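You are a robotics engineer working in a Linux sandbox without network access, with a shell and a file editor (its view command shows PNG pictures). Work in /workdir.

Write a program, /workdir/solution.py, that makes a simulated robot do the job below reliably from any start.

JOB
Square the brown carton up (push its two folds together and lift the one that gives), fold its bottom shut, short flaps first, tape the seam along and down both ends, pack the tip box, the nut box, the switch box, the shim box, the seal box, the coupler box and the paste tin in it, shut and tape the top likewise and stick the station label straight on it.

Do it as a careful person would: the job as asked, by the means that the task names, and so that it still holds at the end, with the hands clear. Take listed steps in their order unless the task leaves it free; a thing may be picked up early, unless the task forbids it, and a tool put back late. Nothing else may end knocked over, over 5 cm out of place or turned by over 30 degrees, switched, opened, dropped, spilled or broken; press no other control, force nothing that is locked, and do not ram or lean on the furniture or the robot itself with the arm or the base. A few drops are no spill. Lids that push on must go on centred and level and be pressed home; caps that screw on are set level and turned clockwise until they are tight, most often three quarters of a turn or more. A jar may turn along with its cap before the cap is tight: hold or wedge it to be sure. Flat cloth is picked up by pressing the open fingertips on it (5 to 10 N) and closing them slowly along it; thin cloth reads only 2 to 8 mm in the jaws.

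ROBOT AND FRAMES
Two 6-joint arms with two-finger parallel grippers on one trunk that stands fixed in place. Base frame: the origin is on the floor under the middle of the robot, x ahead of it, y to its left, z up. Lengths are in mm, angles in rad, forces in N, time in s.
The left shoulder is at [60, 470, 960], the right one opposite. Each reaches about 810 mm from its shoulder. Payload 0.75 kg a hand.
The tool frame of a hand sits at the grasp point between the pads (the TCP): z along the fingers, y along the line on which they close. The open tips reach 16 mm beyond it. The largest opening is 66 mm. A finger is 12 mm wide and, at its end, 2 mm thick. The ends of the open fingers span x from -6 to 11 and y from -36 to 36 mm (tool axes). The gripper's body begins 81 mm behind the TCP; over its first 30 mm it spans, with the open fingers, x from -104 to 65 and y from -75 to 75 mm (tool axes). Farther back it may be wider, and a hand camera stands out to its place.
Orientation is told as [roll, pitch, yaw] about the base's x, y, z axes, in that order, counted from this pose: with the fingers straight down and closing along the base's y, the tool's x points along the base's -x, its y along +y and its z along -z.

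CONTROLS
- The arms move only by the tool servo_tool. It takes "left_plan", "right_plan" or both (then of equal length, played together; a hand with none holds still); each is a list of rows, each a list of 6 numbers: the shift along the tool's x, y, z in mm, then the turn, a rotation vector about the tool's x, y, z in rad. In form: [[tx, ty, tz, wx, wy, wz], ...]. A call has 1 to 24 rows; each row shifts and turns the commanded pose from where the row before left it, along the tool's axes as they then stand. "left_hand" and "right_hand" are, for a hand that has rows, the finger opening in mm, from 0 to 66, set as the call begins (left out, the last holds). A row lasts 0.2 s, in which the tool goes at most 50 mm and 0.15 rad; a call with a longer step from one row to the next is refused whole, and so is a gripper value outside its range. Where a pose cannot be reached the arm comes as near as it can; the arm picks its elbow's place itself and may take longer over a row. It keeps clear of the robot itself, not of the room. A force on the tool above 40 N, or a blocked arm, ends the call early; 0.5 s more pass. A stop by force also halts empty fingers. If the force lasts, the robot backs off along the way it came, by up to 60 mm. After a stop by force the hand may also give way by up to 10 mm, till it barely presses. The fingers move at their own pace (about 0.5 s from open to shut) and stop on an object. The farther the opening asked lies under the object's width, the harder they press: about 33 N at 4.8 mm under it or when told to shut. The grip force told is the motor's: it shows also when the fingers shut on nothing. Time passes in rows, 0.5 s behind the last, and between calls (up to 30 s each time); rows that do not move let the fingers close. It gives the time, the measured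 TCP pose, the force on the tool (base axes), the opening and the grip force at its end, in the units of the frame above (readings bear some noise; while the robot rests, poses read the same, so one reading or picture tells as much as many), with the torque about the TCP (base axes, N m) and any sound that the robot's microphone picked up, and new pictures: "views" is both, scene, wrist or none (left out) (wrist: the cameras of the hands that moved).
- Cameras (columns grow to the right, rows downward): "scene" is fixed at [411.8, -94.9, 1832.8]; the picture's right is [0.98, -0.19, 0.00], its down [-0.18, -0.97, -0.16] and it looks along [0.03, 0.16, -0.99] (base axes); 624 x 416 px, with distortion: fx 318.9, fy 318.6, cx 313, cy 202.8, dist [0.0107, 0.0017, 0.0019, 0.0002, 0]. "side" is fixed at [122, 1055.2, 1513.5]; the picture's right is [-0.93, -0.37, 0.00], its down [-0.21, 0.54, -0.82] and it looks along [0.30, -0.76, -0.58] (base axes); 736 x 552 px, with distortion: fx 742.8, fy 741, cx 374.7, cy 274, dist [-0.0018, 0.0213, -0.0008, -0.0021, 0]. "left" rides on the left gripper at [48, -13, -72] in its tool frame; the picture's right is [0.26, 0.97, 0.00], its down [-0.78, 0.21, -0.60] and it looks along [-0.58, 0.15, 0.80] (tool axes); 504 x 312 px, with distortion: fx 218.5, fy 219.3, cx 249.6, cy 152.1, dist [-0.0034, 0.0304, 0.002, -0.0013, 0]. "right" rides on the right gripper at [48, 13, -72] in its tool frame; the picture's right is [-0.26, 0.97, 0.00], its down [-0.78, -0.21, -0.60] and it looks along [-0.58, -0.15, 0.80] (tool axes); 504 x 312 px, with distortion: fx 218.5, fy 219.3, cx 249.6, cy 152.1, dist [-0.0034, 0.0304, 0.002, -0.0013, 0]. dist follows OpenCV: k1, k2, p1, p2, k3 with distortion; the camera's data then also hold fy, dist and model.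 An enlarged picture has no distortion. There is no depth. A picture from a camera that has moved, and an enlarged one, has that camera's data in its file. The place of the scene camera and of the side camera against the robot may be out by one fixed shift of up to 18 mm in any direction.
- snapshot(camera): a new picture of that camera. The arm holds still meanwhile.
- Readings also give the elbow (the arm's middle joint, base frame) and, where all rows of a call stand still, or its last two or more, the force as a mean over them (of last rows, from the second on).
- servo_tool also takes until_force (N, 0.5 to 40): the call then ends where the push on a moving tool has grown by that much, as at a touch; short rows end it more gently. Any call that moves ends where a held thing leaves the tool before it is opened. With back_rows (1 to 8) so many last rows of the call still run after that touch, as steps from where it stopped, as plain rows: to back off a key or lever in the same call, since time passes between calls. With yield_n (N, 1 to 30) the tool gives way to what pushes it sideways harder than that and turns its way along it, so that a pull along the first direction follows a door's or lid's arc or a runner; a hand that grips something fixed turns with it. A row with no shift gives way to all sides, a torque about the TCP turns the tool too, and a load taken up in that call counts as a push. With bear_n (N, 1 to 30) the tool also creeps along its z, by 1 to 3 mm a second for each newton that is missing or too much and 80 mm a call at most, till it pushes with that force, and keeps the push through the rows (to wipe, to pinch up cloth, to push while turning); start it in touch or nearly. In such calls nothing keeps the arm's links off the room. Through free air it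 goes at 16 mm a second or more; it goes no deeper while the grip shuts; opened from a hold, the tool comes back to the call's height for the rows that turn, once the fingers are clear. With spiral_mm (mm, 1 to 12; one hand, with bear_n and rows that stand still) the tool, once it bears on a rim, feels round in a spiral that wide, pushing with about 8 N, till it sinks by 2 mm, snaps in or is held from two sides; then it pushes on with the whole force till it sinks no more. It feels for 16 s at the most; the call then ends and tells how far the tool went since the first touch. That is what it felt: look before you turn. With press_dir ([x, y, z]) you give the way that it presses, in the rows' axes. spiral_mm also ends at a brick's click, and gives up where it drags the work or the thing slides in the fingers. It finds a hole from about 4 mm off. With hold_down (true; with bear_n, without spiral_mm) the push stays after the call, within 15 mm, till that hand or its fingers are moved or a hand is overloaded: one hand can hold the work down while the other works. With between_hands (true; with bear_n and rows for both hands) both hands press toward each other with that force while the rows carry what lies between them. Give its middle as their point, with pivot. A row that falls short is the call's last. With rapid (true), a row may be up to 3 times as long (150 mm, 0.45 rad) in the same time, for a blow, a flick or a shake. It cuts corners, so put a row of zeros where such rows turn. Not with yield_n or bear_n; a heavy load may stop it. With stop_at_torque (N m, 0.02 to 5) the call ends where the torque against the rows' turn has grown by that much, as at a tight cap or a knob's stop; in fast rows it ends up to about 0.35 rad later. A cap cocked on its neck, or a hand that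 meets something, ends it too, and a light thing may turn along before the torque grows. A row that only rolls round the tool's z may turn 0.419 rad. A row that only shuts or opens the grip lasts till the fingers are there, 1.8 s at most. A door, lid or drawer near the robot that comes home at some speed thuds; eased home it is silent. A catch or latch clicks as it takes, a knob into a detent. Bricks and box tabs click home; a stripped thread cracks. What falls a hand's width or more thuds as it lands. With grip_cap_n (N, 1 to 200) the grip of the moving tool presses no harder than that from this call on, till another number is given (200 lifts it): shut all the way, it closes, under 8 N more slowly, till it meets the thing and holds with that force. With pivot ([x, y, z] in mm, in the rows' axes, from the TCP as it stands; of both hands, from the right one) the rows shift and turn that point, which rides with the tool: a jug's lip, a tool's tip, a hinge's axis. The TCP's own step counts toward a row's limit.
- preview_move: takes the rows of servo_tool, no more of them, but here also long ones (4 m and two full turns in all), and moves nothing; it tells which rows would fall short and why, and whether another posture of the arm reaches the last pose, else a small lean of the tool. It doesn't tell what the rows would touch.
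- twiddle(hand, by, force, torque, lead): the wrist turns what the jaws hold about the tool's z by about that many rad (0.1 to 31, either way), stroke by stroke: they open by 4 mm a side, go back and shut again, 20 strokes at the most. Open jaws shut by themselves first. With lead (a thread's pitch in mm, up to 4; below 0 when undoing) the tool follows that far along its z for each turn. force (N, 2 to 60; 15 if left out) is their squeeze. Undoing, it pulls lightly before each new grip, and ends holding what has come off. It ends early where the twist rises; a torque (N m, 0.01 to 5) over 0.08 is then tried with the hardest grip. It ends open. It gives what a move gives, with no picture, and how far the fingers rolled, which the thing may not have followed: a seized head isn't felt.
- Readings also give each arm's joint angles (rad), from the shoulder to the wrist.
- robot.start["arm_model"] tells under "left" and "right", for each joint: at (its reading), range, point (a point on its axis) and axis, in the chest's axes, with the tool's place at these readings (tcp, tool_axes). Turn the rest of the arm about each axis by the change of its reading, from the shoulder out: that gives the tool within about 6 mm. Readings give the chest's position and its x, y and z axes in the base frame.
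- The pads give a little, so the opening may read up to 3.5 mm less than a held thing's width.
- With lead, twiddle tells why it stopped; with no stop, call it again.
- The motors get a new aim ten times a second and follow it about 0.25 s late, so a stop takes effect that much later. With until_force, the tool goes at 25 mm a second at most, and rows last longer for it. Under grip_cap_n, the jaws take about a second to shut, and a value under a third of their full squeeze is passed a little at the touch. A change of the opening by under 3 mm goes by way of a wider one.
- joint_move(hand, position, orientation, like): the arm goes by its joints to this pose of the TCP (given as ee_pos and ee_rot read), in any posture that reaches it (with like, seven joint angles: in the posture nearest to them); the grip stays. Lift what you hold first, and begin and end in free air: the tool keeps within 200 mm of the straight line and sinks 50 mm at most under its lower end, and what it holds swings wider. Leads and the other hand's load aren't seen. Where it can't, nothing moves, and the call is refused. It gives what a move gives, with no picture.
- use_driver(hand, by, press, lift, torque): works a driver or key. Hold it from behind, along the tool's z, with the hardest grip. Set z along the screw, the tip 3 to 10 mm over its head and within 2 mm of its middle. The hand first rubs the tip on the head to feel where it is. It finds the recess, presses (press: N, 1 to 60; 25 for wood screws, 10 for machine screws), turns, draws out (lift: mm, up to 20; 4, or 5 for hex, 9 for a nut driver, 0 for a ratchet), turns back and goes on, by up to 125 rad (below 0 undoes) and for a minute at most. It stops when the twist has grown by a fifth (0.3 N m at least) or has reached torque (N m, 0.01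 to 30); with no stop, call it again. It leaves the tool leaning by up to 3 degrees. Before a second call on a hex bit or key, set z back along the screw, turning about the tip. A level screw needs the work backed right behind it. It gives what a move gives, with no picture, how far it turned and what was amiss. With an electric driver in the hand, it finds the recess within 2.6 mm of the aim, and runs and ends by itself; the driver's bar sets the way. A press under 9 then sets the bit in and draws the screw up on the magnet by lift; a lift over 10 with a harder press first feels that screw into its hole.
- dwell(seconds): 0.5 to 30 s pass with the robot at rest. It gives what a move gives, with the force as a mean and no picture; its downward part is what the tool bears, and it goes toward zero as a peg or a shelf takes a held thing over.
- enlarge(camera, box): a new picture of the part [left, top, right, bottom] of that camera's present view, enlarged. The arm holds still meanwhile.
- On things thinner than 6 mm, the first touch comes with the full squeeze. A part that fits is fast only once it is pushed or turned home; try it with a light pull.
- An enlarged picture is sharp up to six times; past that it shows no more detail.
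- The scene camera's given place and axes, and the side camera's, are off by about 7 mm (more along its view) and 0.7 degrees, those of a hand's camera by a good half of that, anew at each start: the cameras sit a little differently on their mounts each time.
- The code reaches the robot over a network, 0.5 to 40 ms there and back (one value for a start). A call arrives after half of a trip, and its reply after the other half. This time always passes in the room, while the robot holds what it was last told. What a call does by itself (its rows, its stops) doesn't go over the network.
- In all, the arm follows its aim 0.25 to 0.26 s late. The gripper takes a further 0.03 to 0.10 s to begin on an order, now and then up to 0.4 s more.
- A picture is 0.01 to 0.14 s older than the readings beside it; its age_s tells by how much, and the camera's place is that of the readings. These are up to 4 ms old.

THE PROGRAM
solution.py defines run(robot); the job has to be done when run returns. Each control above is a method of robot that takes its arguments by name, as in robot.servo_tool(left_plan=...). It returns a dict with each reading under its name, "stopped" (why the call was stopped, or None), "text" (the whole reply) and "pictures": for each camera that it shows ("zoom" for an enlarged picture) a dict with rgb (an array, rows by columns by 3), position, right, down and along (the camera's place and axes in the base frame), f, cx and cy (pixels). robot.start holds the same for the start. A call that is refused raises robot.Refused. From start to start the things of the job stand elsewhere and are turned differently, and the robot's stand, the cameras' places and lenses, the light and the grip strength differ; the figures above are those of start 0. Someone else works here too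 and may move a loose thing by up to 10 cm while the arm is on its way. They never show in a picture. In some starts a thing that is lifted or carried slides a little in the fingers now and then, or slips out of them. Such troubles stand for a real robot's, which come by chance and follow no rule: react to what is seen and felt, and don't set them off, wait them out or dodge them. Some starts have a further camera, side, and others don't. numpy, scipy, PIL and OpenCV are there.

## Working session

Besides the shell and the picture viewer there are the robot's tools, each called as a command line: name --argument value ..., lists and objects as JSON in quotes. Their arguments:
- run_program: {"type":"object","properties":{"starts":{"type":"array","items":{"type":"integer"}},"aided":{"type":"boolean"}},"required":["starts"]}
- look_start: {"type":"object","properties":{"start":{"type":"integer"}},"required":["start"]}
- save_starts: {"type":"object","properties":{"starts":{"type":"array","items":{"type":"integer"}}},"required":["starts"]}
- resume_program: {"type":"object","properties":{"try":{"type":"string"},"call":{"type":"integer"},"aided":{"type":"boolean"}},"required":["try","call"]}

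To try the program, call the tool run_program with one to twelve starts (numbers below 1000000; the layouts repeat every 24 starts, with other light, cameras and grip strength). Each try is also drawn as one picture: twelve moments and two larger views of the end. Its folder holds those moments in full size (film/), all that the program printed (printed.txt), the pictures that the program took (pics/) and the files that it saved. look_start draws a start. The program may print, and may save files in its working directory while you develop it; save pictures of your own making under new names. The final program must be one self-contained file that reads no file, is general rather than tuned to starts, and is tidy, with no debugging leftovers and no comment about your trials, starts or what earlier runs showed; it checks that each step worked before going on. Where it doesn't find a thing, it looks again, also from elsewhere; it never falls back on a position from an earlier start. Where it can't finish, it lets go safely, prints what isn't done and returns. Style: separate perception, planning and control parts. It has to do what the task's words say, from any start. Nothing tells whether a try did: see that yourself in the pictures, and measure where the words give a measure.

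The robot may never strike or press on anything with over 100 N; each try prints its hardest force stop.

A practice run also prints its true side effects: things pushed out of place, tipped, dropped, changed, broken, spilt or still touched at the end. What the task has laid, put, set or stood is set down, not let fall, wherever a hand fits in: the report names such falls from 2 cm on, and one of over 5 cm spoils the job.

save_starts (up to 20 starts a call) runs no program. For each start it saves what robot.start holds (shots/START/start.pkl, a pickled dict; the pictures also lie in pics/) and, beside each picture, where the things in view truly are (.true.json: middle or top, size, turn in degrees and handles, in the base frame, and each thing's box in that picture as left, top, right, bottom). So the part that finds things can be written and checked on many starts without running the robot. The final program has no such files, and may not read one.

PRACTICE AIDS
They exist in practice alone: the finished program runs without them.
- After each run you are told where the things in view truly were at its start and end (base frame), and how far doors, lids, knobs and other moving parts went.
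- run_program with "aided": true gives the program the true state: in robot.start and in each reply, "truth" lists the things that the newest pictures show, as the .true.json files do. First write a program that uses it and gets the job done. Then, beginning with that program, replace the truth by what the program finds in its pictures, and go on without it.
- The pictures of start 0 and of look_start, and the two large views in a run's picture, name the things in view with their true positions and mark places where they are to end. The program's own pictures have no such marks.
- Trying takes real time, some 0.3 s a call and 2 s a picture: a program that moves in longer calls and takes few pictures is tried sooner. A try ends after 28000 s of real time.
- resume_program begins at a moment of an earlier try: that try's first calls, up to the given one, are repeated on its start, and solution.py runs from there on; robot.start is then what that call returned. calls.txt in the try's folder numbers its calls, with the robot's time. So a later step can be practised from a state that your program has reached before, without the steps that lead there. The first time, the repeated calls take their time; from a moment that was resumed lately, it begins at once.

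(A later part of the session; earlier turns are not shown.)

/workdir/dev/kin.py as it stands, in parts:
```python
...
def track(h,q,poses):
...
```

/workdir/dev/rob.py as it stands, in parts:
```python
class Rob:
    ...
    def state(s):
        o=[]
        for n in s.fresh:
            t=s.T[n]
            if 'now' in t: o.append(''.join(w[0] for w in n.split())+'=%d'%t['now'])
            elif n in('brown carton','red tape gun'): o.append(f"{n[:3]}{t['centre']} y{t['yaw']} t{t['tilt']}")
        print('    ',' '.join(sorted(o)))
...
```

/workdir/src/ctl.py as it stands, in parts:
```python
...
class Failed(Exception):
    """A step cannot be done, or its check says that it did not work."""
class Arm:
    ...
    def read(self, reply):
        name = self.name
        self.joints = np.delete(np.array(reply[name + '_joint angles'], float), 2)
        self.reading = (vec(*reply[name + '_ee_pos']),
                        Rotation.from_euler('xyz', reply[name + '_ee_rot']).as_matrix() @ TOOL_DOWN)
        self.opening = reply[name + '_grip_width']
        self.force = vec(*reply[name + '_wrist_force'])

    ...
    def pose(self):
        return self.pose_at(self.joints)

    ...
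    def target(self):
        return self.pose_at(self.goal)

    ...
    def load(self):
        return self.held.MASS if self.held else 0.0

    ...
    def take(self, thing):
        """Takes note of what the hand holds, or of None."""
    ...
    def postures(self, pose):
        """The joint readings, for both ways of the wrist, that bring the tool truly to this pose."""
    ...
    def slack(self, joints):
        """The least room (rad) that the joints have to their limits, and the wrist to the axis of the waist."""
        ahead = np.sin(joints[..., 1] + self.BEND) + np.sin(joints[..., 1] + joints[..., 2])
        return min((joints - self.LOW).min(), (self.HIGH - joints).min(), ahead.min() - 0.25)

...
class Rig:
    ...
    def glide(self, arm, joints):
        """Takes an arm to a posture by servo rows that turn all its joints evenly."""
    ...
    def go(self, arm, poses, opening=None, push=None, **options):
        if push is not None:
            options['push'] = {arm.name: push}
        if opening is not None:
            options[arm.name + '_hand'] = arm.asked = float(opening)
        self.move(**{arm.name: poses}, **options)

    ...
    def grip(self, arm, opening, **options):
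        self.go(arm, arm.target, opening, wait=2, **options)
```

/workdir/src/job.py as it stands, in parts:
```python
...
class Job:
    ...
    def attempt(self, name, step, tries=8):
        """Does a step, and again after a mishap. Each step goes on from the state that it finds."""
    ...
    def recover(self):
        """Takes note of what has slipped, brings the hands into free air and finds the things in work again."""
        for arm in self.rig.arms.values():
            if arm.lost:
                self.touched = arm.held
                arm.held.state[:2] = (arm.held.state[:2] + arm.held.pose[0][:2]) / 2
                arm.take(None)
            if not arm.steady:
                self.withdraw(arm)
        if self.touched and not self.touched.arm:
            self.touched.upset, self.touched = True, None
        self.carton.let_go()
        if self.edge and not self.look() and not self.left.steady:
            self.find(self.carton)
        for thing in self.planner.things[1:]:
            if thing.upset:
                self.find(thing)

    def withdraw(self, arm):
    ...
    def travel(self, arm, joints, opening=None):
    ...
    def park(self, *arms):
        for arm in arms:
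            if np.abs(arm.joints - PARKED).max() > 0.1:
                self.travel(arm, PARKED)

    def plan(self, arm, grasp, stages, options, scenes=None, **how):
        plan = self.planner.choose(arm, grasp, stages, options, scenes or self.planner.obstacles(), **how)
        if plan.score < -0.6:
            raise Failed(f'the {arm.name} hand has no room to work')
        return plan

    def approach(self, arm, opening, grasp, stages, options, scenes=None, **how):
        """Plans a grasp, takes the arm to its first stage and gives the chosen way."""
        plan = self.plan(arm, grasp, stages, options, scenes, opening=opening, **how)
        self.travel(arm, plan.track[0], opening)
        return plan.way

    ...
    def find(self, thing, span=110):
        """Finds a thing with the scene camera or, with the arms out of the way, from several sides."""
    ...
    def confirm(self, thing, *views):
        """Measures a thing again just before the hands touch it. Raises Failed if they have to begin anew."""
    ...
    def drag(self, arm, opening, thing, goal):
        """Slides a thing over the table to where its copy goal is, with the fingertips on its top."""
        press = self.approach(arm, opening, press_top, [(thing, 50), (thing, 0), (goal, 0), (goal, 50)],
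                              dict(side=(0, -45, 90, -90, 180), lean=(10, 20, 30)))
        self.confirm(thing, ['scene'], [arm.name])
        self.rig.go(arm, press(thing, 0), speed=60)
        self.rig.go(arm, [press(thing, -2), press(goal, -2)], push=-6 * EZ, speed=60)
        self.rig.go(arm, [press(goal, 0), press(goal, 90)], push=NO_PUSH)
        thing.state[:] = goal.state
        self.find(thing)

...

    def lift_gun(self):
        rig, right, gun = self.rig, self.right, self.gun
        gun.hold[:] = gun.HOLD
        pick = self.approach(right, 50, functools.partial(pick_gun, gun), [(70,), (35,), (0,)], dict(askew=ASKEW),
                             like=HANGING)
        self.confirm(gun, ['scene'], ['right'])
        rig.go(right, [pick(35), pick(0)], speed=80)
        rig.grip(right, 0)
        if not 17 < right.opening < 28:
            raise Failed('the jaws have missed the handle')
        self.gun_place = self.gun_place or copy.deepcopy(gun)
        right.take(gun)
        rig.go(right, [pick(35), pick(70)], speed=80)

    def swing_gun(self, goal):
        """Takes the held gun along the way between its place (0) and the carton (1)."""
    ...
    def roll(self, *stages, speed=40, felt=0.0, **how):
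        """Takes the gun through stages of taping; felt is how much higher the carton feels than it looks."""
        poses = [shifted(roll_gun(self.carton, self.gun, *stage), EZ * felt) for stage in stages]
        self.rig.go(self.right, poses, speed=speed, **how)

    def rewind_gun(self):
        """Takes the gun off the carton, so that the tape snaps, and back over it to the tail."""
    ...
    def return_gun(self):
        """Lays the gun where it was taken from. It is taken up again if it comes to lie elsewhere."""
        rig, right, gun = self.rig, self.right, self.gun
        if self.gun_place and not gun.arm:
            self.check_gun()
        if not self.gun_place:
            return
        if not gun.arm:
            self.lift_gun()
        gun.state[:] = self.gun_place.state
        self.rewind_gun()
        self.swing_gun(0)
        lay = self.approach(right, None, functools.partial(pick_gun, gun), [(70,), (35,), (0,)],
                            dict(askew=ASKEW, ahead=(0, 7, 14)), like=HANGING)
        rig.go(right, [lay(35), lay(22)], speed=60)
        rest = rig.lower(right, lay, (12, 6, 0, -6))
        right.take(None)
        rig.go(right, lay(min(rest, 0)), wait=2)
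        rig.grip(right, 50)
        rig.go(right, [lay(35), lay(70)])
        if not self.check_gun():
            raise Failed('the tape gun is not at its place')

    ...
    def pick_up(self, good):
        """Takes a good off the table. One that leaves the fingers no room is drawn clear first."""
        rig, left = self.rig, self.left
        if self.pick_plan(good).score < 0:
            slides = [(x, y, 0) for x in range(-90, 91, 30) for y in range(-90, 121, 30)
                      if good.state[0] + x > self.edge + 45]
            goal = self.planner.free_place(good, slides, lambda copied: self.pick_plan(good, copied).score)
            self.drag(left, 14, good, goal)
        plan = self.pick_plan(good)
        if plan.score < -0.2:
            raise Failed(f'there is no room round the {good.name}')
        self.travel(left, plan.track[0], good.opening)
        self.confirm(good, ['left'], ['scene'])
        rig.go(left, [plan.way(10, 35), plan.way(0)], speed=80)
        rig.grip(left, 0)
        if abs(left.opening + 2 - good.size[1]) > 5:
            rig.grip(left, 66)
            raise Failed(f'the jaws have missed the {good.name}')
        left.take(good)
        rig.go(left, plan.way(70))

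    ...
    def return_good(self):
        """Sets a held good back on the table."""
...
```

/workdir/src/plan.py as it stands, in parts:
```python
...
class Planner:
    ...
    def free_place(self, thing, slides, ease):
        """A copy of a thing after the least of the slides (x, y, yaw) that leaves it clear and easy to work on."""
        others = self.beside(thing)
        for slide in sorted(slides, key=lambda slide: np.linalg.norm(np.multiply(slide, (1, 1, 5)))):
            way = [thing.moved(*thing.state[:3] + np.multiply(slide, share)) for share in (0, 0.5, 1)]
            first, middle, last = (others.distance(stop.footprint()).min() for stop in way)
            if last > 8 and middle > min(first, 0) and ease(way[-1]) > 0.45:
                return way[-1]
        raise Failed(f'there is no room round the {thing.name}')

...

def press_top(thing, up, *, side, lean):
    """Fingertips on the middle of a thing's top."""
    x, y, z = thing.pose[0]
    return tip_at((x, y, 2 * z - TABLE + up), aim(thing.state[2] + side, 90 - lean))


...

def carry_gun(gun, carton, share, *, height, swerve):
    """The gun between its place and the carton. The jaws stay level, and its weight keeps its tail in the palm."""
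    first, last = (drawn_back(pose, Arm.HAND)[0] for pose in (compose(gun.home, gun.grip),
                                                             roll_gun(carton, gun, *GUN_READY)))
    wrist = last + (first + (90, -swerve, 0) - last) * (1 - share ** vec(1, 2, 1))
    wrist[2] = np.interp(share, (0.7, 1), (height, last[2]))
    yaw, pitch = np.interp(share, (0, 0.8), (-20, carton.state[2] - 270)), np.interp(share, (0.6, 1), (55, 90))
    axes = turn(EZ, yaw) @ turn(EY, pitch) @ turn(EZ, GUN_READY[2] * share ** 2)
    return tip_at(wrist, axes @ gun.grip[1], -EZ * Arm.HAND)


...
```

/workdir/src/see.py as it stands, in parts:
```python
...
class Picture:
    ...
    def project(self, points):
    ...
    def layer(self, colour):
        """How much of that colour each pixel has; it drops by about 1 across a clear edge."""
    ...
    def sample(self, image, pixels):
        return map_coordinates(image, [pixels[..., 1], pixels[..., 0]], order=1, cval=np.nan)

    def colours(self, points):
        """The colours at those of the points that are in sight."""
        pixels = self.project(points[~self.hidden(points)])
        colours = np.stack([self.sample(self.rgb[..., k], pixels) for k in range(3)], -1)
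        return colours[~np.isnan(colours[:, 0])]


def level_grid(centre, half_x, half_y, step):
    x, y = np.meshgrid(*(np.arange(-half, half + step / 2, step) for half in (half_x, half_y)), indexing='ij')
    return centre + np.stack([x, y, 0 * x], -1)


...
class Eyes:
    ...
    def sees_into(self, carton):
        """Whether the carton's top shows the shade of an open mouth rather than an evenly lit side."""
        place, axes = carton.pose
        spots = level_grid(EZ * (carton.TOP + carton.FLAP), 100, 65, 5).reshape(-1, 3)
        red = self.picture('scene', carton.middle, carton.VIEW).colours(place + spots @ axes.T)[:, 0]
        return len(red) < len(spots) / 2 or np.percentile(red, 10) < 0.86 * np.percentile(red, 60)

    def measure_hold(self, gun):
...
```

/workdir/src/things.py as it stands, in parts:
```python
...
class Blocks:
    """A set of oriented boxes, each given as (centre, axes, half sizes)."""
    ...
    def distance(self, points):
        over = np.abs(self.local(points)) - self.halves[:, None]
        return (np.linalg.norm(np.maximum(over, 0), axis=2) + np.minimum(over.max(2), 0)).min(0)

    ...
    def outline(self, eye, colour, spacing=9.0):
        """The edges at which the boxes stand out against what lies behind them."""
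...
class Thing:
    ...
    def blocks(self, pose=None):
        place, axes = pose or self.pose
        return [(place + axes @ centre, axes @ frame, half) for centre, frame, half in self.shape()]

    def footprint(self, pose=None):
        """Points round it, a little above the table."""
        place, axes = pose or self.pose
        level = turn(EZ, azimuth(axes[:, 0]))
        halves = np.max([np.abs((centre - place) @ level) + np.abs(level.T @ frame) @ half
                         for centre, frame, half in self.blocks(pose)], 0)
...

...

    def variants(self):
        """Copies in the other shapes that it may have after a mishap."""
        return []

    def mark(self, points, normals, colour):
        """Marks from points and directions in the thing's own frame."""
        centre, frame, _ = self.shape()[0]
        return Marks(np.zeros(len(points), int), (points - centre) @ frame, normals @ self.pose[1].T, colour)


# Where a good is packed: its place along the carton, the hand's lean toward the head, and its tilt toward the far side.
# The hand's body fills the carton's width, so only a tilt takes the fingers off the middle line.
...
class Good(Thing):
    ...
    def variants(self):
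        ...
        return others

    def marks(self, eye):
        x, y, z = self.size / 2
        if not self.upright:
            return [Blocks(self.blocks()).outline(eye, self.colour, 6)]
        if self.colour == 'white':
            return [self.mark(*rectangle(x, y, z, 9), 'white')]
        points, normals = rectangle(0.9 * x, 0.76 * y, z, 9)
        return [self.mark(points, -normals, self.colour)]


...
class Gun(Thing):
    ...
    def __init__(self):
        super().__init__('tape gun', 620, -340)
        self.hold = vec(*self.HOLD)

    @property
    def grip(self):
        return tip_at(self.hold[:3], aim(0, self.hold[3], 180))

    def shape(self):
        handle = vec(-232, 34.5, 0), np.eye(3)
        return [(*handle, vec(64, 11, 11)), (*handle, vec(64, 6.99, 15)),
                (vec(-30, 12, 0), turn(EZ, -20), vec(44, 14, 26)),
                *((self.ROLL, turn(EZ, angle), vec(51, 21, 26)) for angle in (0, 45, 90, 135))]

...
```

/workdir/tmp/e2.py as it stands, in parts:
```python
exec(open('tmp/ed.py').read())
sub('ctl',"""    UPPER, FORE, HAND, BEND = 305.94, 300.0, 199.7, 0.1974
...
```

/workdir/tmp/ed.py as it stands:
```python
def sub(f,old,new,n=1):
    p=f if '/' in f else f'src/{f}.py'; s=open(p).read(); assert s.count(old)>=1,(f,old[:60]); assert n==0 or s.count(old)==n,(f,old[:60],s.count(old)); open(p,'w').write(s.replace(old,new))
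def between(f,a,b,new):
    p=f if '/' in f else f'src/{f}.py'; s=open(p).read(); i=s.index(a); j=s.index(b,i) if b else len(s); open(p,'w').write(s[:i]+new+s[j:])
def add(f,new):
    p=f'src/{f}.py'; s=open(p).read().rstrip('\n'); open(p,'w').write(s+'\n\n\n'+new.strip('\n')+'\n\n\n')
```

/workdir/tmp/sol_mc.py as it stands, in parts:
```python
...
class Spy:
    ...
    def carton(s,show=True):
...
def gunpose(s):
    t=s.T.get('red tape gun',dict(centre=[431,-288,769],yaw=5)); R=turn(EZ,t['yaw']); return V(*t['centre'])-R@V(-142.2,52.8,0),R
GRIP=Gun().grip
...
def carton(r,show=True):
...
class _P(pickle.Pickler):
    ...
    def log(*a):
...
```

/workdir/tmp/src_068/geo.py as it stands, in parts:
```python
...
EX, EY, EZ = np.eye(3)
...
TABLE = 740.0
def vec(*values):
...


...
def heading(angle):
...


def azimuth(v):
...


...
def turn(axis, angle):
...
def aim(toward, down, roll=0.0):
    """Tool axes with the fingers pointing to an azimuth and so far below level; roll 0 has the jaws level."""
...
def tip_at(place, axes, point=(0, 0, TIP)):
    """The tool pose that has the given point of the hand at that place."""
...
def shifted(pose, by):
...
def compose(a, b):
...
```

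```bash
cd /workdir && grep -n "def aim" -A8 src/geo.py && grep -n "def tip_at" -A5 src/geo.py && python3 - <<'E'
exec(open('tmp/ed.py').read())
sub('see','''        spots = level_grid(EZ * (carton.TOP + carton.FLAP), 100, 65, 5).reshape(-1, 3)
        red = self.picture('scene', carton.middle, carton.VIEW).colours(place + spots @ axes.T)[:, 0]
        return len(red) < len(spots) / 2 or np.percentile(red, 10) < 0.86 * np.percentile(red, 60)
''','''        spots = place + level_grid(EZ * (carton.TOP + carton.FLAP), 100, 65, 5).reshape(-1, 3) @ axes.T
        picture = self.picture('scene', carton.middle, carton.VIEW)
        red = picture.colours(spots[picture.sample(picture.layer('brown'), picture.project(spots)) > 0.5])[:, 0]
        return len(red) < len(spots) / 2 or np.percentile(red, 10) < 0.89 * np.percentile(red, 60)
''')
sub('job','''                arm.take(None)
            if not arm.steady:
                self.withdraw(arm)
''','''                arm.take(None)
        for arm in self.rig.arms.values():
            if not arm.steady:
                self.withdraw(arm)
''')
sub('things','''        self.hold = vec(*self.HOLD)

''','''        self.hold = vec(*self.HOLD)
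        self.standing = False       # whether a fall has left it on its roller and its tail

    @property
    def home(self):
        place, axes = super().home
        if self.standing:
            return place + EZ * (self.ROLLER - self.height), axes @ turn(EY, -7) @ turn(EX, 90)
        return place, axes

''')
sub('things','''    def marks(self, eye):
        place, axes = self.pose
        handle = Blocks(self.blocks()[:2]).outline(eye, 'red', 6)
''','''    def variants(self):
        other = copy.deepcopy(self)
        other.standing = not self.standing
        return [other]

    def marks(self, eye):
        place, axes = self.pose
        handle = Blocks(self.blocks()[:2]).outline(eye, 'red', 6)
        if self.standing:
            return [handle, Blocks(self.blocks()).outline(eye, 'orange', 6, first=3)]
''')
sub('plan','''def carry_gun(''','''def tip_gun(gun, inward, up=0.0, *, toward, pitch):
    """Shut fingertips on the side of the standing gun's roll."""
    place, axes = gun.home
    return tip_at(place + axes @ (gun.ROLL + vec(0, 35 + up, 30 - inward)), aim(gun.state[2] + toward, pitch))


def carry_gun(''')
sub('plan','''def press_top(thing, up, *, side, lean):
    """Fingertips on the middle of a thing's top."""
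    x, y, z = thing.pose[0]
    return tip_at((x, y, 2 * z - TABLE + up), aim(thing.state[2] + side, 90 - lean))
''','''def press_top(thing, up, *, side, lean, roll):
    """Fingertips on the middle of a thing's top."""
    x, y, z = thing.pose[0]
    return tip_at((x, y, 2 * z - TABLE + up), aim(thing.state[2] + side, 90 - lean, roll))
''')
sub('job','''        press = self.approach(arm, opening, press_top, [(thing, 50), (thing, 0), (goal, 0), (goal, 50)],
                              dict(side=(0, -45, 90, -90, 180), lean=(10, 20, 30)))
''','''        options = dict(side=(0, -45, 90, -90, 180, 45, 135, -135), lean=(10, 20, 30, 42, 54), roll=(0, 180))
        press = self.approach(arm, opening, press_top, [(thing, 50), (thing, 0), (goal, 0), (goal, 50)], options)
''')
sub('job','''for x in range(-90, 91, 30) for y in range(-90, 121, 30)''','''for x in range(-150, 91, 30) for y in range(-120, 121, 30)''')
sub('plan','''for share in (0, 0.5, 1)]
            first, middle, last = (others.distance(stop.footprint()).min() for stop in way)
            if last > 8 and middle > min(first, 0) and''','''for share in np.linspace(0, 1, 4)]
            first, *between, last = (others.distance(stop.footprint()).min() for stop in way)
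            if last > 8 and min(between) > min(first, 0) and''')
sub('job','''    def lift_gun(self):
        rig, right, gun = self.rig, self.right, self.gun
''','''    def lay_gun_flat(self):
        push = self.approach(self.right, 0, functools.partial(tip_gun, self.gun), [(-15, 60), (-15,), (65,), (65, 60)],
                             dict(toward=(30, 0, 60, 90), pitch=(50, 35, 70)))
        self.confirm(self.gun, ['scene'], ['right'])
        self.rig.go(self.right, [push(-15), push(65), push(65, 60)], speed=60)
        self.gun.upset = True
        self.find(self.gun)
        if self.gun.standing:
            raise Failed('the tape gun does not lie flat')

    def lift_gun(self):
        rig, right, gun = self.rig, self.right, self.gun
        if gun.standing:
            self.lay_gun_flat()
''')
E
grep -n "_place\b" src/job.py | head -20; cat dev/drypatch.py
```

```text
77:def aim(toward, down, roll=0.0):
78-    """Tool axes with the fingers pointing to an azimuth and so far below level; roll 0 has the jaws level."""
79-    return turn(EZ, toward) @ turn(EY, 90 + down) @ turn(EZ, roll)
80-
81-
82-def leaning(spin, to_x, to_y):
83-    """Tool axes with the fingers down and the wrist leaning toward x and y; spin 0 has the jaws closing along y."""
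84-    return rot_exp(np.radians([-to_y, to_x, 0])) @ turn(EZ, spin) @ TOOL_DOWN
85-
87:def tip_at(place, axes, point=(0, 0, TIP)):
88-    """The tool pose that has the given point of the hand at that place."""
89-    return np.asarray(place, float) - axes @ np.asarray(point, float), axes
90-
91-
92-def shifted(pose, by):
24:        self.gun_place = None   # where the gun was taken from, until it is back
229:                self.drag(right, 66, carton, self.planner.free_place(carton, slides, ease))
430:        self.gun_place = self.gun_place or copy.deepcopy(gun)
535:        if self.gun_place and not gun.arm:
537:        if not self.gun_place:
541:        gun.state[:] = self.gun_place.state
557:        gun, place = self.gun, self.gun_place
560:            self.gun_place = None
561:        return not self.gun_place
574:            goal = self.planner.free_place(good, slides, lambda copied: self.pick_plan(good, copied).score)
_g=Rig.grip
def _grip(s,arm,opening,**k):
    _g(s,arm,opening,**k)
    if opening==0:
        import inspect; L=inspect.currentframe().f_back.f_locals
        s.robot.r.A[arm.name].opening=arm.opening=L['good'].size[1]-1 if 'good' in L else 22 if 'gun' in L else 3
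Rig.grip=_grip
Rig.bear=lambda *a:None
Job.listening=lambda *a:contextlib.nullcontext(0)
import os
if os.environ.get('SEED'):
    RNG=np.random.default_rng(int(os.environ['SEED'])); _at=Job.attempt; _cy=Job.carry; _mh2=Eyes.measure_hold
    def _attempt(s,*a): _at(s,*a)
    def _carry(s,x,y,yaw,roll=0,force=5):
        k=1 if roll else min(1,0.3+abs(yaw-s.carton.state[2])/50); _cy(s,x,y,yaw,roll,force)
        lo,hi=((-8,-5,-3),(15,7,3)) if roll else ((-7,-13,-11),(11,14,-2)) if force>10 else ((-7,-12,-4),(5,6,3)) if yaw>100 else ((-3,-8,-1),(15,6,9))
        s.carton.state[:3]+=k*RNG.uniform(lo,hi); s.carton.state[3]=RNG.uniform(86,94)
    Job.carry=_carry
    def _wrap(name,lo,hi,flaps=None):
        f=getattr(Job,name)
        def g(s):
            f(s); s.carton.state[:3]+=RNG.uniform(lo,hi)
            if flaps: s.carton.flaps[[1,3]]=RNG.uniform(*flaps,2)
        setattr(Job,name,g)
    _wrap('square',(-10,-15,-8),(12,15,4)); _wrap('fold_short_flaps',(-3,-4,-2),(7,4,2),(65,85)); _wrap('fold_long_flaps',(-4,-3,-1),(11,8,6))
    def _hold(s,gun): gun.hold[:]=RNG.uniform((-190,34.5,-7,27),(-173,34.5,4,41)); gun.arm.take(gun)
    Eyes.measure_hold=_hold; _cg=Job.check_gun
    def _check(s): s.gun.state+=RNG.uniform((-5,-8,-2),(12,8,2)); return _cg(s)
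    Job.check_gun=_check
_gv=Arm.give.fget; Arm.give=property(lambda s:_gv(s)*(0,0,1))
if os.environ.get('LEAD'):
    _rt=Arm.row_to; MX={}; _at2=Job.attempt
    def _row(s,j,p):
        r=_rt(s,j,p); d=np.linalg.norm(s.command[0]-s.chain(j)[2]); import inspect
        fn=[f.function for f in inspect.stack(0) if f.function in vars(Job)]; k=s.name[0]+fn[-1]
        MX[k]=max(MX.get(k,(0,)),(round(d),round(float(np.degrees(np.abs(s.lead).max())),1))); return r
    Arm.row_to=_row
    import atexit,sys; atexit.register(lambda:sys.stdout.write(str({k:v for k,v in MX.items() if v[0]>30})+'\n'))
Eyes.sees_into=lambda *a:True
```

```bash
cd /workdir && python3 - <<'E'
exec(open('tmp/ed.py').read())
sub('things',"Blocks(self.blocks()).outline(eye, 'orange', 6, first=3)","Blocks(self.blocks()[3:]).outline(eye, 'orange', 6)")
E
cat > dev/h5.py <<'E'
def after(name,job,spy):
    rig,R,L,gun=job.rig,job.right,job.left,job.gun
    def tell(n): t=spy.T[n]; print(n,t['centre'],t['yaw'],t['tilt'])
    try:
        job.attempt('lift',job.lift_gun)
        def P(roll,up): return compose((vec(*(gun.state[:2]-(20,50)),TABLE+up),turn(EZ,gun.state[2]-10)@turn(EY,10*roll/90)@turn(EX,roll)),gun.grip)
        q=min(R.postures(P(0,150)),key=lambda q:np.abs(q-R.joints).sum()); rig.glide(R,q)
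        q=max(R.postures(P(90,120)),key=lambda q:min(R.slack(q),0.2)*100-np.abs(q-R.joints).sum()); rig.glide(R,q)
        rig.go(R,P(90,12),speed=50); gun.state[:]=*gun.pose[0][:2],gun.state[2]-10; R.take(None); rig.grip(R,66); rig.go(R,shifted(R.target,-heading(gun.state[2]+90)*60),speed=120); rig.go(R,shifted(R.target,EZ*120))
        gun.upset=True; job.park(R); spy.snapshot(camera='scene'); tell('red tape gun')
        job.attempt('return',job.return_gun); job.park(R); spy.snapshot(camera='scene'); tell('red tape gun')
    except Exception as e: print('GUNFAIL',repr(e)); log(traceback.format_exc())
    good=max(job.goods,key=lambda g:np.linalg.norm(g.state[:2]-L.shoulder[:2])); d=good.state[:2]-L.shoulder[:2]; tell(good.name)
    sl=[(*(L.shoulder[:2]+heading(azimuth(vec(*d,0))+a)[:2]*r-good.state[:2]),0) for a in range(-14,15,2) for r in (725,)]
    job.drag(L,14,good,job.planner.free_place(good,sl,lambda c:1)); job.park(L); spy.snapshot(camera='scene'); tell(good.name)
    job.attempt('pick',lambda:job.pick_up(good)); tell(good.name); job.return_good()
E
./mk last=1 retry h5.py; python3 - <<'E'
import pickle,numpy as np
LAY=pickle.load(open('/workdir/tmp/layouts.pkl','rb'))
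for k,L in (LAY.items() if isinstance(LAY,dict) else enumerate(LAY)):
    g=[(round(float(np.hypot(v[0]-60,v[1]-470))),n,np.round(v[:2])) for n,v in L.items() if 'box' in n or 'tin' in n]; print(k,max(g,key=lambda t:t[0]))
E
```

```text
0 (619, 'paste tin', array([640., 254.]))
1 (510, 'paste tin', array([563., 383.]))
2 (522, 'paste tin', array([553., 298.]))
3 (644, 'paste tin', array([654., 223.]))
4 (639, 'paste tin', array([650., 223.]))
5 (515, 'paste tin', array([550., 310.]))
6 (491, 'paste tin', array([539., 364.]))
7 (526, 'paste tin', array([565., 324.]))
8 (450, 'paste tin', array([505., 401.]))
9 (520, 'paste tin', array([562., 332.]))
10 (485, 'paste tin', array([525., 331.]))
11 (635, 'paste tin', array([661., 264.]))
12 (498, 'paste tin', array([538., 330.]))
```

run_program --starts '[0,3,4,7]' --aided true

```text
start 0: the program ran to its end; ended at 202 s after 165 calls; force stops 0; side effects: spares gun is still touched; picture: runs/073_start0/film.png
truly, at the start (base frame, mm): brown carton middle [417.0, 128.0, 742.0], turned -85.0 degrees; tip box middle [384.0, 328.0, 756.0], turned -64.0 degrees; brown carton inside top [372.0, 125.0, 828.0], turned -85.0 degrees; nut box middle [384.0, 428.0, 758.0], turned -70.0 degrees; switch box middle [450.0, 334.0, 754.0], turned -89.0 degrees; shim box middle [479.0, 428.0, 751.0], turned -85.0 degrees; seal box middle [545.0, 310.0, 755.0], turned -95.0 degrees; coupler box middle [551.0, 404.0, 755.0], turned -109.0 degrees; paste tin middle [641.0, 255.0, 757.0], turned -64.0 degrees; station label middle [633.0, -436.0, 815.0], turned -86.0 degrees; brown carton back bottom flap middle [337.0, -49.0, 752.0], turned to 0.0 degrees (shut 90.0, open 0.0); brown carton front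 bottom flap middle [323.0, 120.0, 742.0], turned to 0.0 degrees (shut 90.0, open 0.0); brown carton left bottom flap middle [324.0, 156.0, 749.0], turned to 0.0 degrees (shut 90.0, open 0.0); brown carton back wall middle [431.0, -41.0, 752.0], turned to 178.0 degrees (shut 90.0, open 0.0); brown carton left wall middle [414.0, 163.0, 749.0], turned to 2.0 degrees (shut 90.0, open 0.0); brown carton back top flap middle [524.0, -33.0, 752.0], turned to 0.0 degrees (shut 90.0, open 0.0)
truly, at the end (base frame, mm): brown carton middle [417.0, 128.0, 742.0], turned -85.0 degrees; tip box middle [384.0, 328.0, 756.0], turned -64.0 degrees; brown carton inside top [372.0, 125.0, 828.0], turned -85.0 degrees; nut box middle [384.0, 428.0, 758.0], turned -70.0 degrees; switch box middle [450.0, 334.0, 754.0], turned -89.0 degrees; shim box middle [479.0, 428.0, 751.0], turned -85.0 degrees; seal box middle [545.0, 310.0, 755.0], turned -95.0 degrees; coupler box middle [551.0, 404.0, 755.0], turned -109.0 degrees; paste tin middle [700.0, 232.0, 757.0], turned -62.0 degrees; station label middle [633.0, -436.0, 815.0], turned -86.0 degrees; red tape gun middle [468.0, -351.0, 911.0], turned 5.0 degrees; brown carton left top flap middle [503.0, 171.0, 749.0], turned to 0.0 degrees (shut 90.0, open 0.0); brown carton front top flap middle [510.0, 136.0, 742.0], turned to 0.0 degrees (shut 90.0, open 0.0); label feeder middle [659.0, -434.0, 777.0], turned -86.0 degrees; brown carton left wall middle [414.0, 163.0, 749.0], turned to 2.0 degrees (shut 90.0, open 0.0); leaflet middle [953.0, 56.0, 873.0], turned -87.0 degrees
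truly, parts that move: brown carton back bottom flap turns from 90 (shut) to 0 (open) degrees: 0 at the start, 0 to 0 on the way, 0 at the end; brown carton front bottom flap turns from 90 (shut) to 0 (open) degrees: 0 at the start, 0 to 0 on the way, 0 at the end; brown carton left bottom flap turns from 90 (shut) to 0 (open) degrees: 0 at the start, 0 to 0 on the way, 0 at the end; brown carton back wall turns from 90 (shut) to 0 (open) degrees: 178 at the start, 178 to 178 on the way, 178 at the end; brown carton left wall turns from 90 (shut) to 0 (open) degrees: 2 at the start, 2 to 2 on the way, 2 at the end; brown carton back top flap turns from 90 (shut) to 0 (open) degrees: 0 at the start, 0 to 0 on the way, 0 at the end; brown carton left top flap turns from 90 (shut) to 0 (open) degrees: 0 at the start, 0 to 0 on the way, 0 at the end; brown carton front top flap turns from 90 (shut) to 0 (open) degrees: 0 at the start, 0 to 0 on the way, 0 at the end
red tape gun [549.0, -335.0, 769.0] 13.0 0
While return: a move ended early (stopped in row 7 (right hand): the held thing left the tool; the commanded pose is now the measured one)
While return: the right hand has no room to work
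While return: the right hand has no room to work
While return: the right hand has no room to work
While return: the right hand has no room to work
While return: the right hand has no room to work
While return: the right hand has no room to work
While return: the right hand has no room to work
GUNFAIL Failed('return')
paste tin [641.0, 255.0, 757.0] -64.0 0
paste tin [699.0, 232.0, 757.0] -62.0 0
paste tin [700.0, 233.0, 827.0] -62.0 0
OK t=202 real=368

start 3: the program ran to its end; ended at 120 s after 104 calls; force stops 0; side effects: none; picture: runs/073_start3/film.png
truly, at the start (base frame, mm): brown carton middle [423.0, 117.0, 742.0], turned -82.0 degrees; tip box middle [386.0, 308.0, 756.0], turned -97.0 degrees; brown carton inside top [379.0, 111.0, 828.0], turned -82.0 degrees; nut box middle [398.0, 410.0, 758.0], turned -94.0 degrees; switch box middle [475.0, 322.0, 754.0], turned -90.0 degrees; shim box middle [487.0, 418.0, 751.0], turned -65.0 degrees; seal box middle [560.0, 327.0, 755.0], turned -112.0 degrees; coupler box middle [583.0, 424.0, 755.0], turned -78.0 degrees; paste tin middle [654.0, 222.0, 757.0], turned -94.0 degrees; station label middle [403.0, -458.0, 815.0], turned -101.0 degrees; brown carton back bottom flap middle [353.0, -64.0, 752.0], turned to 0.0 degrees (shut 90.0, open 0.0); brown carton front bottom flap middle [330.0, 105.0, 742.0], turned to 0.0 degrees (shut 90.0, open 0.0); brown carton left bottom flap middle [329.0, 140.0, 749.0], turned to 0.0 degrees (shut 90.0, open 0.0); brown carton back wall middle [446.0, -51.0, 752.0], turned to 178.0 degrees (shut 90.0, open 0.0); brown carton left wall middle [419.0, 152.0, 749.0], turned to 2.0 degrees (shut 90.0, open 0.0); brown carton back top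 flap middle [539.0, -39.0, 752.0], turned to 0.0 degrees (shut 90.0, open 0.0)
truly, at the end (base frame, mm): brown carton middle [419.0, 118.0, 743.0], turned -82.0 degrees; tip box middle [386.0, 308.0, 756.0], turned -97.0 degrees; brown carton inside top [375.0, 111.0, 829.0], turned -82.0 degrees; nut box middle [398.0, 410.0, 758.0], turned -94.0 degrees; switch box middle [475.0, 322.0, 754.0], turned -90.0 degrees; shim box middle [487.0, 418.0, 751.0], turned -65.0 degrees; seal box middle [560.0, 327.0, 755.0], turned -112.0 degrees; coupler box middle [583.0, 424.0, 755.0], turned -78.0 degrees; paste tin middle [654.0, 222.0, 757.0], turned -94.0 degrees; station label middle [402.0, -460.0, 815.0], turned -105.0 degrees; label feeder middle [429.0, -464.0, 777.0], turned -102.0 degrees
truly, parts that move: brown carton back bottom flap turns from 90 (shut) to 0 (open) degrees: 0 at the start, 0 to 0 on the way, 0 at the end; brown carton front bottom flap turns from 90 (shut) to 0 (open) degrees: 0 at the start, 0 to 0 on the way, 0 at the end; brown carton left bottom flap turns from 90 (shut) to 0 (open) degrees: 0 at the start, 0 to 0 on the way, 0 at the end; brown carton back wall turns from 90 (shut) to 0 (open) degrees: 178 at the start, 178 to 178 on the way, 178 at the end; brown carton left wall turns from 90 (shut) to 0 (open) degrees: 2 at the start, 2 to 2 on the way, 2 at the end; brown carton back top flap turns from 90 (shut) to 0 (open) degrees: 0 at the start, 0 to 0 on the way, 0 at the end; brown carton left top flap turns from 90 (shut) to 0 (open) degrees: 0 at the start, 0 to 0 on the way, 0 at the end; brown carton front top flap turns from 90 (shut) to 0 (open) degrees: 0 at the start, 0 to 0 on the way, 0 at the end
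GUNFAIL Failed('a move ended early (stopped in row 1 (right hand): the arm was blocked (hand on something outside); the commanded pose is now the measured one)')
paste tin [654.0, 222.0, 757.0] -94.0 0
FAIL 0 finding the things Failed('the paste tin was out of sight') line ['after:2407', 'dr:2365', 'drag:1638'] call 102

start 4: the program ran to its end; ended at 143 s after 136 calls; force stops 0; side effects: none; picture: runs/073_start4/film.png
truly, at the start (base frame, mm): brown carton middle [437.0, 98.0, 742.0], turned -87.0 degrees; tip box middle [391.0, 321.0, 756.0], turned -92.0 degrees; brown carton inside top [392.0, 96.0, 828.0], turned -87.0 degrees; nut box middle [405.0, 417.0, 758.0], turned -105.0 degrees; switch box middle [465.0, 306.0, 754.0], turned -100.0 degrees; shim box middle [476.0, 424.0, 751.0], turned -87.0 degrees; seal box middle [558.0, 285.0, 755.0], turned -78.0 degrees; coupler box middle [555.0, 400.0, 755.0], turned -61.0 degrees; paste tin middle [650.0, 223.0, 757.0], turned -118.0 degrees; station label middle [416.0, -462.0, 815.0], turned -77.0 degrees; brown carton back bottom flap middle [353.0, -77.0, 752.0], turned to 0.0 degrees (shut 90.0, open 0.0); brown carton front bottom flap middle [343.0, 93.0, 742.0], turned to 0.0 degrees (shut 90.0, open 0.0); brown carton left bottom flap middle [345.0, 128.0, 749.0], turned to 0.0 degrees (shut 90.0, open 0.0); brown carton back wall middle [446.0, -72.0, 752.0], turned to 178.0 degrees (shut 90.0, open 0.0); brown carton right bottom flap middle [359.0, -112.0, 745.0], turned to -0.0 degrees (shut 90.0, open 0.0); brown carton left wall middle [435.0, 133.0, 749.0], turned to 2.0 degrees (shut 90.0, open 0.0)
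truly, at the end (base frame, mm): brown carton middle [437.0, 98.0, 742.0], turned -87.0 degrees; tip box middle [391.0, 321.0, 756.0], turned -92.0 degrees; brown carton inside top [392.0, 96.0, 828.0], turned -87.0 degrees; nut box middle [405.0, 417.0, 758.0], turned -105.0 degrees; switch box middle [465.0, 306.0, 754.0], turned -100.0 degrees; shim box middle [476.0, 424.0, 751.0], turned -87.0 degrees; seal box middle [558.0, 285.0, 755.0], turned -78.0 degrees; coupler box middle [555.0, 400.0, 755.0], turned -61.0 degrees; paste tin middle [650.0, 223.0, 757.0], turned -118.0 degrees; station label middle [411.0, -497.0, 815.0], turned -80.0 degrees; label feeder middle [437.0, -478.0, 777.0], turned -70.0 degrees; red tape gun middle [577.0, -441.0, 769.0], turned 40.0 degrees
truly, parts that move: brown carton back bottom flap turns from 90 (shut) to 0 (open) degrees: 0 at the start, 0 to 0 on the way, 0 at the end; brown carton front bottom flap turns from 90 (shut) to 0 (open) degrees: 0 at the start, 0 to 0 on the way, 0 at the end; brown carton left bottom flap turns from 90 (shut) to 0 (open) degrees: 0 at the start, 0 to 0 on the way, 0 at the end; brown carton back wall turns from 90 (shut) to 0 (open) degrees: 178 at the start, 178 to 178 on the way, 178 at the end; brown carton right bottom flap turns from 90 (shut) to 0 (open) degrees: -0 at the start, -0 to -0 on the way, -0 at the end; brown carton left wall turns from 90 (shut) to 0 (open) degrees: 2 at the start, 2 to 2 on the way, 2 at the end; brown carton back top flap turns from 90 (shut) to 0 (open) degrees: 0 at the start, 0 to 0 on the way, 0 at the end; brown carton left top flap turns from 90 (shut) to 0 (open) degrees: 0 at the start, 0 to 0 on the way, 0 at the end
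red tape gun [577.0, -441.0, 769.0] 40.0 0
While return: the right hand has no room to work
While return: the right hand has no room to work
While return: the right hand has no room to work
While return: the right hand has no room to work
While return: the right hand has no room to work
While return: the right hand has no room to work
While return: the right hand has no room to work
While return: the right hand has no room to work
GUNFAIL Failed('return')
paste tin [650.0, 223.0, 757.0] -118.0 0
FAIL 0 finding the things Failed('the paste tin was out of sight') line ['after:2407', 'dr:2365', 'drag:1638'] call 134

start 7: the program ran to its end; ended at 112 s after 93 calls; force stops 1, the hardest at 56 N; side effects: spares gun is still touched; spares label is still touched; picture: runs/073_start7/film.png
truly, at the start (base frame, mm): tip box middle [295.0, 316.0, 756.0], turned -87.0 degrees; brown carton inside top [299.0, 101.0, 828.0], turned -76.0 degrees; nut box middle [309.0, 432.0, 758.0], turned -92.0 degrees; switch box middle [391.0, 309.0, 754.0], turned -102.0 degrees; shim box middle [377.0, 441.0, 751.0], turned -86.0 degrees; seal box middle [482.0, 294.0, 755.0], turned -95.0 degrees; coupler box middle [467.0, 407.0, 755.0], turned -86.0 degrees; paste tin middle [565.0, 326.0, 757.0], turned -58.0 degrees; station label middle [365.0, -486.0, 815.0], turned -106.0 degrees; brown carton back wall middle [383.0, -53.0, 752.0], turned to 178.0 degrees (shut 90.0, open 0.0); brown carton back bottom flap middle [292.0, -76.0, 752.0], turned to 0.0 degrees (shut 90.0, open 0.0); brown carton right wall middle [392.0, -88.0, 745.0], turned to 2.0 degrees (shut 90.0, open 0.0); brown carton back top flap middle [474.0, -31.0, 752.0],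 turned to 0.0 degrees (shut 90.0, open 0.0); brown carton right bottom flap middle [304.0, -109.0, 745.0], turned to -0.0 degrees (shut 90.0, open 0.0); brown carton right top flap middle [479.0, -66.0, 745.0], turned to -0.0 degrees (shut 90.0, open 0.0); brown carton front bottom flap middle [252.0, 89.0, 742.0], turned to 0.0 degrees (shut 90.0, open 0.0)
truly, at the end (base frame, mm): brown carton middle [343.0, 112.0, 742.0], turned -76.0 degrees; tip box middle [295.0, 316.0, 756.0], turned -87.0 degrees; brown carton inside top [299.0, 101.0, 828.0], turned -76.0 degrees; nut box middle [309.0, 432.0, 758.0], turned -92.0 degrees; switch box middle [391.0, 309.0, 754.0], turned -102.0 degrees; shim box middle [377.0, 441.0, 751.0], turned -86.0 degrees; seal box middle [482.0, 294.0, 755.0], turned -95.0 degrees; coupler box middle [467.0, 407.0, 755.0], turned -86.0 degrees; paste tin middle [565.0, 326.0, 757.0], turned -58.0 degrees; station label middle [365.0, -486.0, 815.0], turned -106.0 degrees; red tape gun middle [429.0, -423.0, 891.0], turned -37.0 degrees; label feeder middle [390.0, -494.0, 777.0], turned -106.0 degrees; brown carton right bottom flap middle [304.0, -109.0, 745.0], turned to -0.0 degrees (shut 90.0, open 0.0); brown carton right wall middle [392.0, -88.0, 745.0], turned to 2.0 degrees (shut 90.0, open 0.0); brown carton back bottom flap middle [292.0, -76.0, 752.0], turned to 0.0 degrees (shut 90.0, open 0.0); brown carton back wall middle [383.0, -53.0, 752.0], turned to 178.0 degrees (shut 90.0, open 0.0)
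truly, parts that move: brown carton back wall turns from 90 (shut) to 0 (open) degrees: 178 at the start, 178 to 178 on the way, 178 at the end; brown carton back bottom flap turns from 90 (shut) to 0 (open) degrees: 0 at the start, 0 to 0 on the way, 0 at the end; brown carton right wall turns from 90 (shut) to 0 (open) degrees: 2 at the start, 2 to 2 on the way, 2 at the end; brown carton back top flap turns from 90 (shut) to 0 (open) degrees: 0 at the start, 0 to 0 on the way, 0 at the end; brown carton right bottom flap turns from 90 (shut) to 0 (open) degrees: -0 at the start, -0 to -0 on the way, -0 at the end; brown carton right top flap turns from 90 (shut) to 0 (open) degrees: -0 at the start, -0 to -0 on the way, -0 at the end; brown carton front bottom flap turns from 90 (shut) to 0 (open) degrees: 0 at the start, 0 to 0 on the way, 0 at the end; brown carton left top flap turns from 90 (shut) to 0 (open) degrees: 0 at the start, 0 to 0 on the way, 0 at the end
GUNFAIL Failed('a move ended early (stopped in row 8 (right hand): the force on the tool passed its limit at 56 N (the readings are from after the stop); the commanded pose is now the measured one)')
paste tin [565.0, 326.0, 757.0] -58.0 0
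FAIL 0 finding the things Failed('the left hand has no room to work') line ['after:2407', 'dr:2365', 'drag:1637'] call 91
```

```bash
cd /workdir && sed -n '/PRINT red tape gun/,$p' runs/073_start0/dev.txt | grep -v "roller\|  mv l .*g66" | cut -c1-200 | awk '!s[substr($0,12,60)]++' | head -50
```

```text
[94] PRINT red tape gun [549.0, -335.0, 769.0] 13.0 0
[96 113s] see tape gun True 0.20 26 [ 702.4 -344.5   14.5] ERR [3.  9.9 1.5]
[96 113s] plan right 0.69 ('pick_gun', {'askew': -9}, array([ 0.3,  0.4,  2.2, -2.6,  0.4, -0.4])) 0.0s slack 0.23 q4@5/6 step 0.09 room (8, 2, 'sph44@[ 362. -359.  765.]')
[97 116s]   mv r [ 348. -556. 1068.] give [-0. -0. -2.] F [-2.  0.  0.] g50 C 0
[100 120s] see tape gun True 0.97 31 [ 702.  -345.5   14.2] ERR [2.6 9.  1.2]
[101 122s]   mv r [ 520. -356.  765.] give [-1. -0. -1.] F [-4. -1.  5.] g50 C [424.  44.  95.   2.  90.  nan  nan   0.  nan]
[102 124s]   mv r [ 520. -354.  764.] give [-1.  1. -2.] F [-2. -1.  4.] g22 C [424.  44.  95.   2.  90.  nan  nan   0.  nan]
[103 126s]   !! ['stopped in row 7 (right hand): the held thing left the tool; the commanded pose is now the measured one']
[103 126s]   mv r [ 543. -352.  844.] give [0. 0. 0.] F [2. 1. 0.] g0 C [424.  44.  95.   2.  90.  nan  nan   0.  nan]
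[103] PRINT While return: a move ended early (stopped in row 7 (right hand): the held thing left the tool; the commanded pose is now the measured one)
[105 128s]   mv r [ 543. -352.  844.] give [-0. -0. -0.] F [ 2.  0. -4.] g0 C [424.  44.  95.   2.  90.  nan  nan   0.  nan]
[106 129s]   mv r [ 543. -352.  844.] give [-0. -0. -0.] F [ 1.  1. -1.] g14 C [424.  44.  95.   2.  90.  nan  nan   0.  nan]
[107 129s] see carton True 1.00 204 [423.3  46.1  95.    2.   90.    0.    0.    0.    0. ] ERR [-0.4  2.6  0.2  0.   0.1  nan  nan  0.   nan]
[110 135s] see tape gun True 0.22 28 [ 697.2 -367.5   10.2] ERR [2.5 9.4 1.2]
[111 135s] see tape gun True 0.95 70 [ 697.2 -368.1   10. ] ERR [2.5 8.8 1. ]
[111 135s] plan right 0.77 ('pick_gun', {'askew': -5}, array([ 0.3,  0.3,  2.2, -2.7,  0.4, -0.3])) 0.0s slack 0.20 q4@5/6 step 0.08 room (8, 2, 'sph44@[ 356. -367.  765.]')
[112 138s]   mv r [ 348. -556. 1068.] give [ 1.  0. -1.] F [ 2. -0.  4.] g50 C 0
[115 142s] see tape gun True 0.87 34 [ 697.  -368.1   10. ] ERR [2.2 8.9 1. ]
[116 145s]   mv r [ 515. -366.  764.] give [-1. -1. -2.] F [-4. -1.  4.] g50 C [424.  44.  95.   2.  90.  nan  nan   0.  nan]
[117 146s]   mv r [ 515. -364.  764.] give [-1.  1. -2.] F [-3. -0.  2.] g22 C [424.  44.  95.   2.  90.  nan  nan   0.  nan]
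[118 148s]   mv r [ 533. -362.  835.] give [-0.  1. -1.] F [ -1.  -0. -11.] g22 C [424.  44.  95.   2.  90.  nan  nan   0.  nan]
[118 148s] plan right -inf None 0.0s None
[118] PRINT While return: the right hand has no room to work
[120 150s]   mv r [ 533. -362.  835.] give [ 0.  1. -1.] F [  0.   0. -10.] g22 C [424.  44.  95.   2.  90.  nan  nan   0.  nan]
[121 151s]   mv r [ 485. -366.  871.] give [-1.  0. -2.] F [  9.   3. -11.] g22 C [424.  44.  95.   2.  90.  nan  nan   0.  nan]
[122 153s]   mv r [ 438. -371.  908.] give [-0. -0. -1.] F [ 8.  4. -7.] g22 C [424.  44.  95.   2.  90.  nan  nan   0.  nan]
[125 156s]   mv r [ 437. -371.  907.] give [-1. -1. -3.] F [ 6.  4. -7.] g22 C [424.  44.  95.   2.  90.  nan  nan   0.  nan]
[128 159s]   mv r [ 437. -371.  908.] give [-1. -1. -2.] F [ 6.  3. -7.] g22 C [424.  44.  95.   2.  90.  nan  nan   0.  nan]
[131 162s]   mv r [ 437. -371.  908.] give [-1. -1. -2.] F [ 4.  2. -7.] g22 C [424.  44.  95.   2.  90.  nan  nan   0.  nan]
[134 164s]   mv r [ 436. -371.  907.] give [-2. -0. -3.] F [ 4.  2. -6.] g22 C [424.  44.  95.   2.  90.  nan  nan   0.  nan]
[135 164s] see carton True 1.00 203 [423.3  46.1  95.    2.   90.    0.    0.    0.    0. ] ERR [-0.4  2.6  0.2  0.   0.1  nan  nan  0.   nan]
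[137 168s]   mv r [ 436. -371.  907.] give [-2. -0. -3.] F [ 3.  3. -6.] g22 C [424.  44.  95.   2.  90.  nan  nan   0.  nan]
[138] PRINT GUNFAIL Failed('return')
[138 168s] Traceback (most recent call last):
  File "solution.py", line 2403, in after
    job.attempt('return',job.return_gun); job.park(R); spy.snapshot(camera='scene'); tell('red tape gun')
    ~~~~~~~~~~~^^^^^^^^^^^^^^^^^^^^^^^^^
  File "solution.py", line 1530, in attempt
    raise Failed(name)
<run_path>.Failed: return

[138] PRINT paste tin [641.0, 255.0, 757.0] -64.0 0
[138 168s] pair DRAG paste tin [101.1 -37.1   0. ]
[138 168s] plan left 0.29 ('press_top', {'side': 0, 'lean': 54, 'roll': 0}, array([ 0.5,  0.7,  1.6,  1.4, -0.4, -1.1])) 0.1s slack 0.08 q2@9/13 step 0.22 room (10, 1, 'sph13@[608. 240. 790.]')
[139 170s]   mv l [ 340.  555. 1069.] give [-0.  0. -0.] F [-3. -0. -3.] g14 C [424.  44.  95.   2.  90.  nan  nan   0.  nan]
[141 173s] see paste tin True 1.00 23 [639.3 258.    0. ] ERR [-1.7  3.   0. ]
[142 175s]   mv l [644. 256. 785.] give [ 5. -2. 11.] F [-5.  2. 11.] g14 C [424.  44.  95.   2.  90.   0.   0.   0.  nan]
[143 178s]   mv l [743. 220. 779.] give [ 2. -0.  7.] F [-12.   6.  12.] g14 C [424.  43.  95.   2.  90.   0.   0.  nan  nan]
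[144 180s]   mv l [741. 219. 864.] give [ 1. -2. -0.] F [ 0.  1. -6.] g14 C [417.  76.  47.  90. 141.   0.   0.   0.  nan]
[145 180s] see paste tin False 0.00 0 [740.7 220.4   0. ] ERR [ 41.7 -11.6   0. ]
```

```bash
cd /workdir && python3 - <<'E'
exec(open('tmp/ed.py').read())
sub('plan','''def press_top(thing, up, *, side, lean, roll):
    """Fingertips on the middle of a thing's top."""
    x, y, z = thing.pose[0]
    return tip_at((x, y, 2 * z - TABLE + up), aim(thing.state[2] + side, 90 - lean, roll))
''','''def press_top(thing, up, *, side, lean):
    """Fingertips on the middle of a thing's top. A hand that leans far has its slimmer side down."""
    x, y, z = thing.pose[0]
    return tip_at((x, y, 2 * z - TABLE + up), aim(thing.state[2] + side, 90 - lean, 180 * (lean > 35)))
''')
sub('job',', lean=(10, 20, 30, 42, 54), roll=(0, 180))',', lean=(10, 20, 30, 42, 54))')
sub('job','''        if not gun.arm:
            self.lift_gun()
        gun.state[:] = self.gun_place.state
        self.rewind_gun()
        self.swing_gun(0)
''','''        if gun.arm:
            self.rewind_gun()
            self.swing_gun(0)
        else:
            self.lift_gun()
''')
sub('job','''        right.take(gun)
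        rig.go(right, [pick(35), pick(70)], speed=80)
''','''        right.take(gun)
        rig.go(right, [pick(35), pick(70)], speed=80)
        gun.state[:] = self.gun_place.state
''')
E
cat > dev/h5.py <<'E'
def after(name,job,spy):
    rig,R,L,gun=job.rig,job.right,job.left,job.gun
    def tell(n): spy.snapshot(camera='scene'); t=spy.T[n]; print(n,t['centre'],t['yaw'],t['tilt'])
    try:
        job.attempt('lift',job.lift_gun)
        def P(roll,up,tilt,*,dx,dy,yaw): return compose((vec(*(gun.state[:2]+(dx,dy)),TABLE+up),turn(EZ,gun.state[2]+yaw)@turn(EY,tilt)@turn(EX,roll)),gun.grip)
        p=job.plan(R,P,[(0,170,0),(45,170,5),(90,170,12),(90,40,12)],dict(dx=(0,-40),dy=(0,40,-40),yaw=(0,15,30,-15)),like=R.joints); job.travel(R,p.track[0]); W=p.way
        rig.go(R,[W(45,170,5),W(90,170,12),W(90,12,12)],speed=70); gun.state[:]=*gun.pose[0][:2],gun.state[2]+W.keywords['yaw']; R.take(None); rig.grip(R,66)
        H=R.target[0]+R.target[1][:,2]*16; A=turn(EZ,gun.state[2])
        rig.go(R,[tip_at((*H[:2],TABLE+z),A@turn(EX,r)@aim(0,pi,180)) for z,r,pi in ((50,65,55),(28,40,55),(28,0,55),(130,0,55))],speed=60)
        gun.upset=True; job.park(R); tell('red tape gun')
        job.attempt('return',job.return_gun); job.park(R); tell('red tape gun')
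    except Exception as e: print('GUNFAIL',repr(e)); log(traceback.format_exc())
    good=job.goods[-1]; d=good.state[:2]-L.shoulder[:2]; tell(good.name)
    for r in (680,730):
        sl=[(*(L.shoulder[:2]+heading(azimuth(vec(*d,0))+a)[:2]*r-good.state[:2]),0) for a in range(-14,15,2)]
        g=job.planner.free_place(good,sl,lambda c:1); job.attempt('drag',lambda:job.drag(L,14,good,g),3); tell(good.name)
    job.attempt('pick',lambda:job.pick_up(good)); tell(good.name); job.return_good()
E
./mk last=1 retry h5.py
```

```text
(no output)
```

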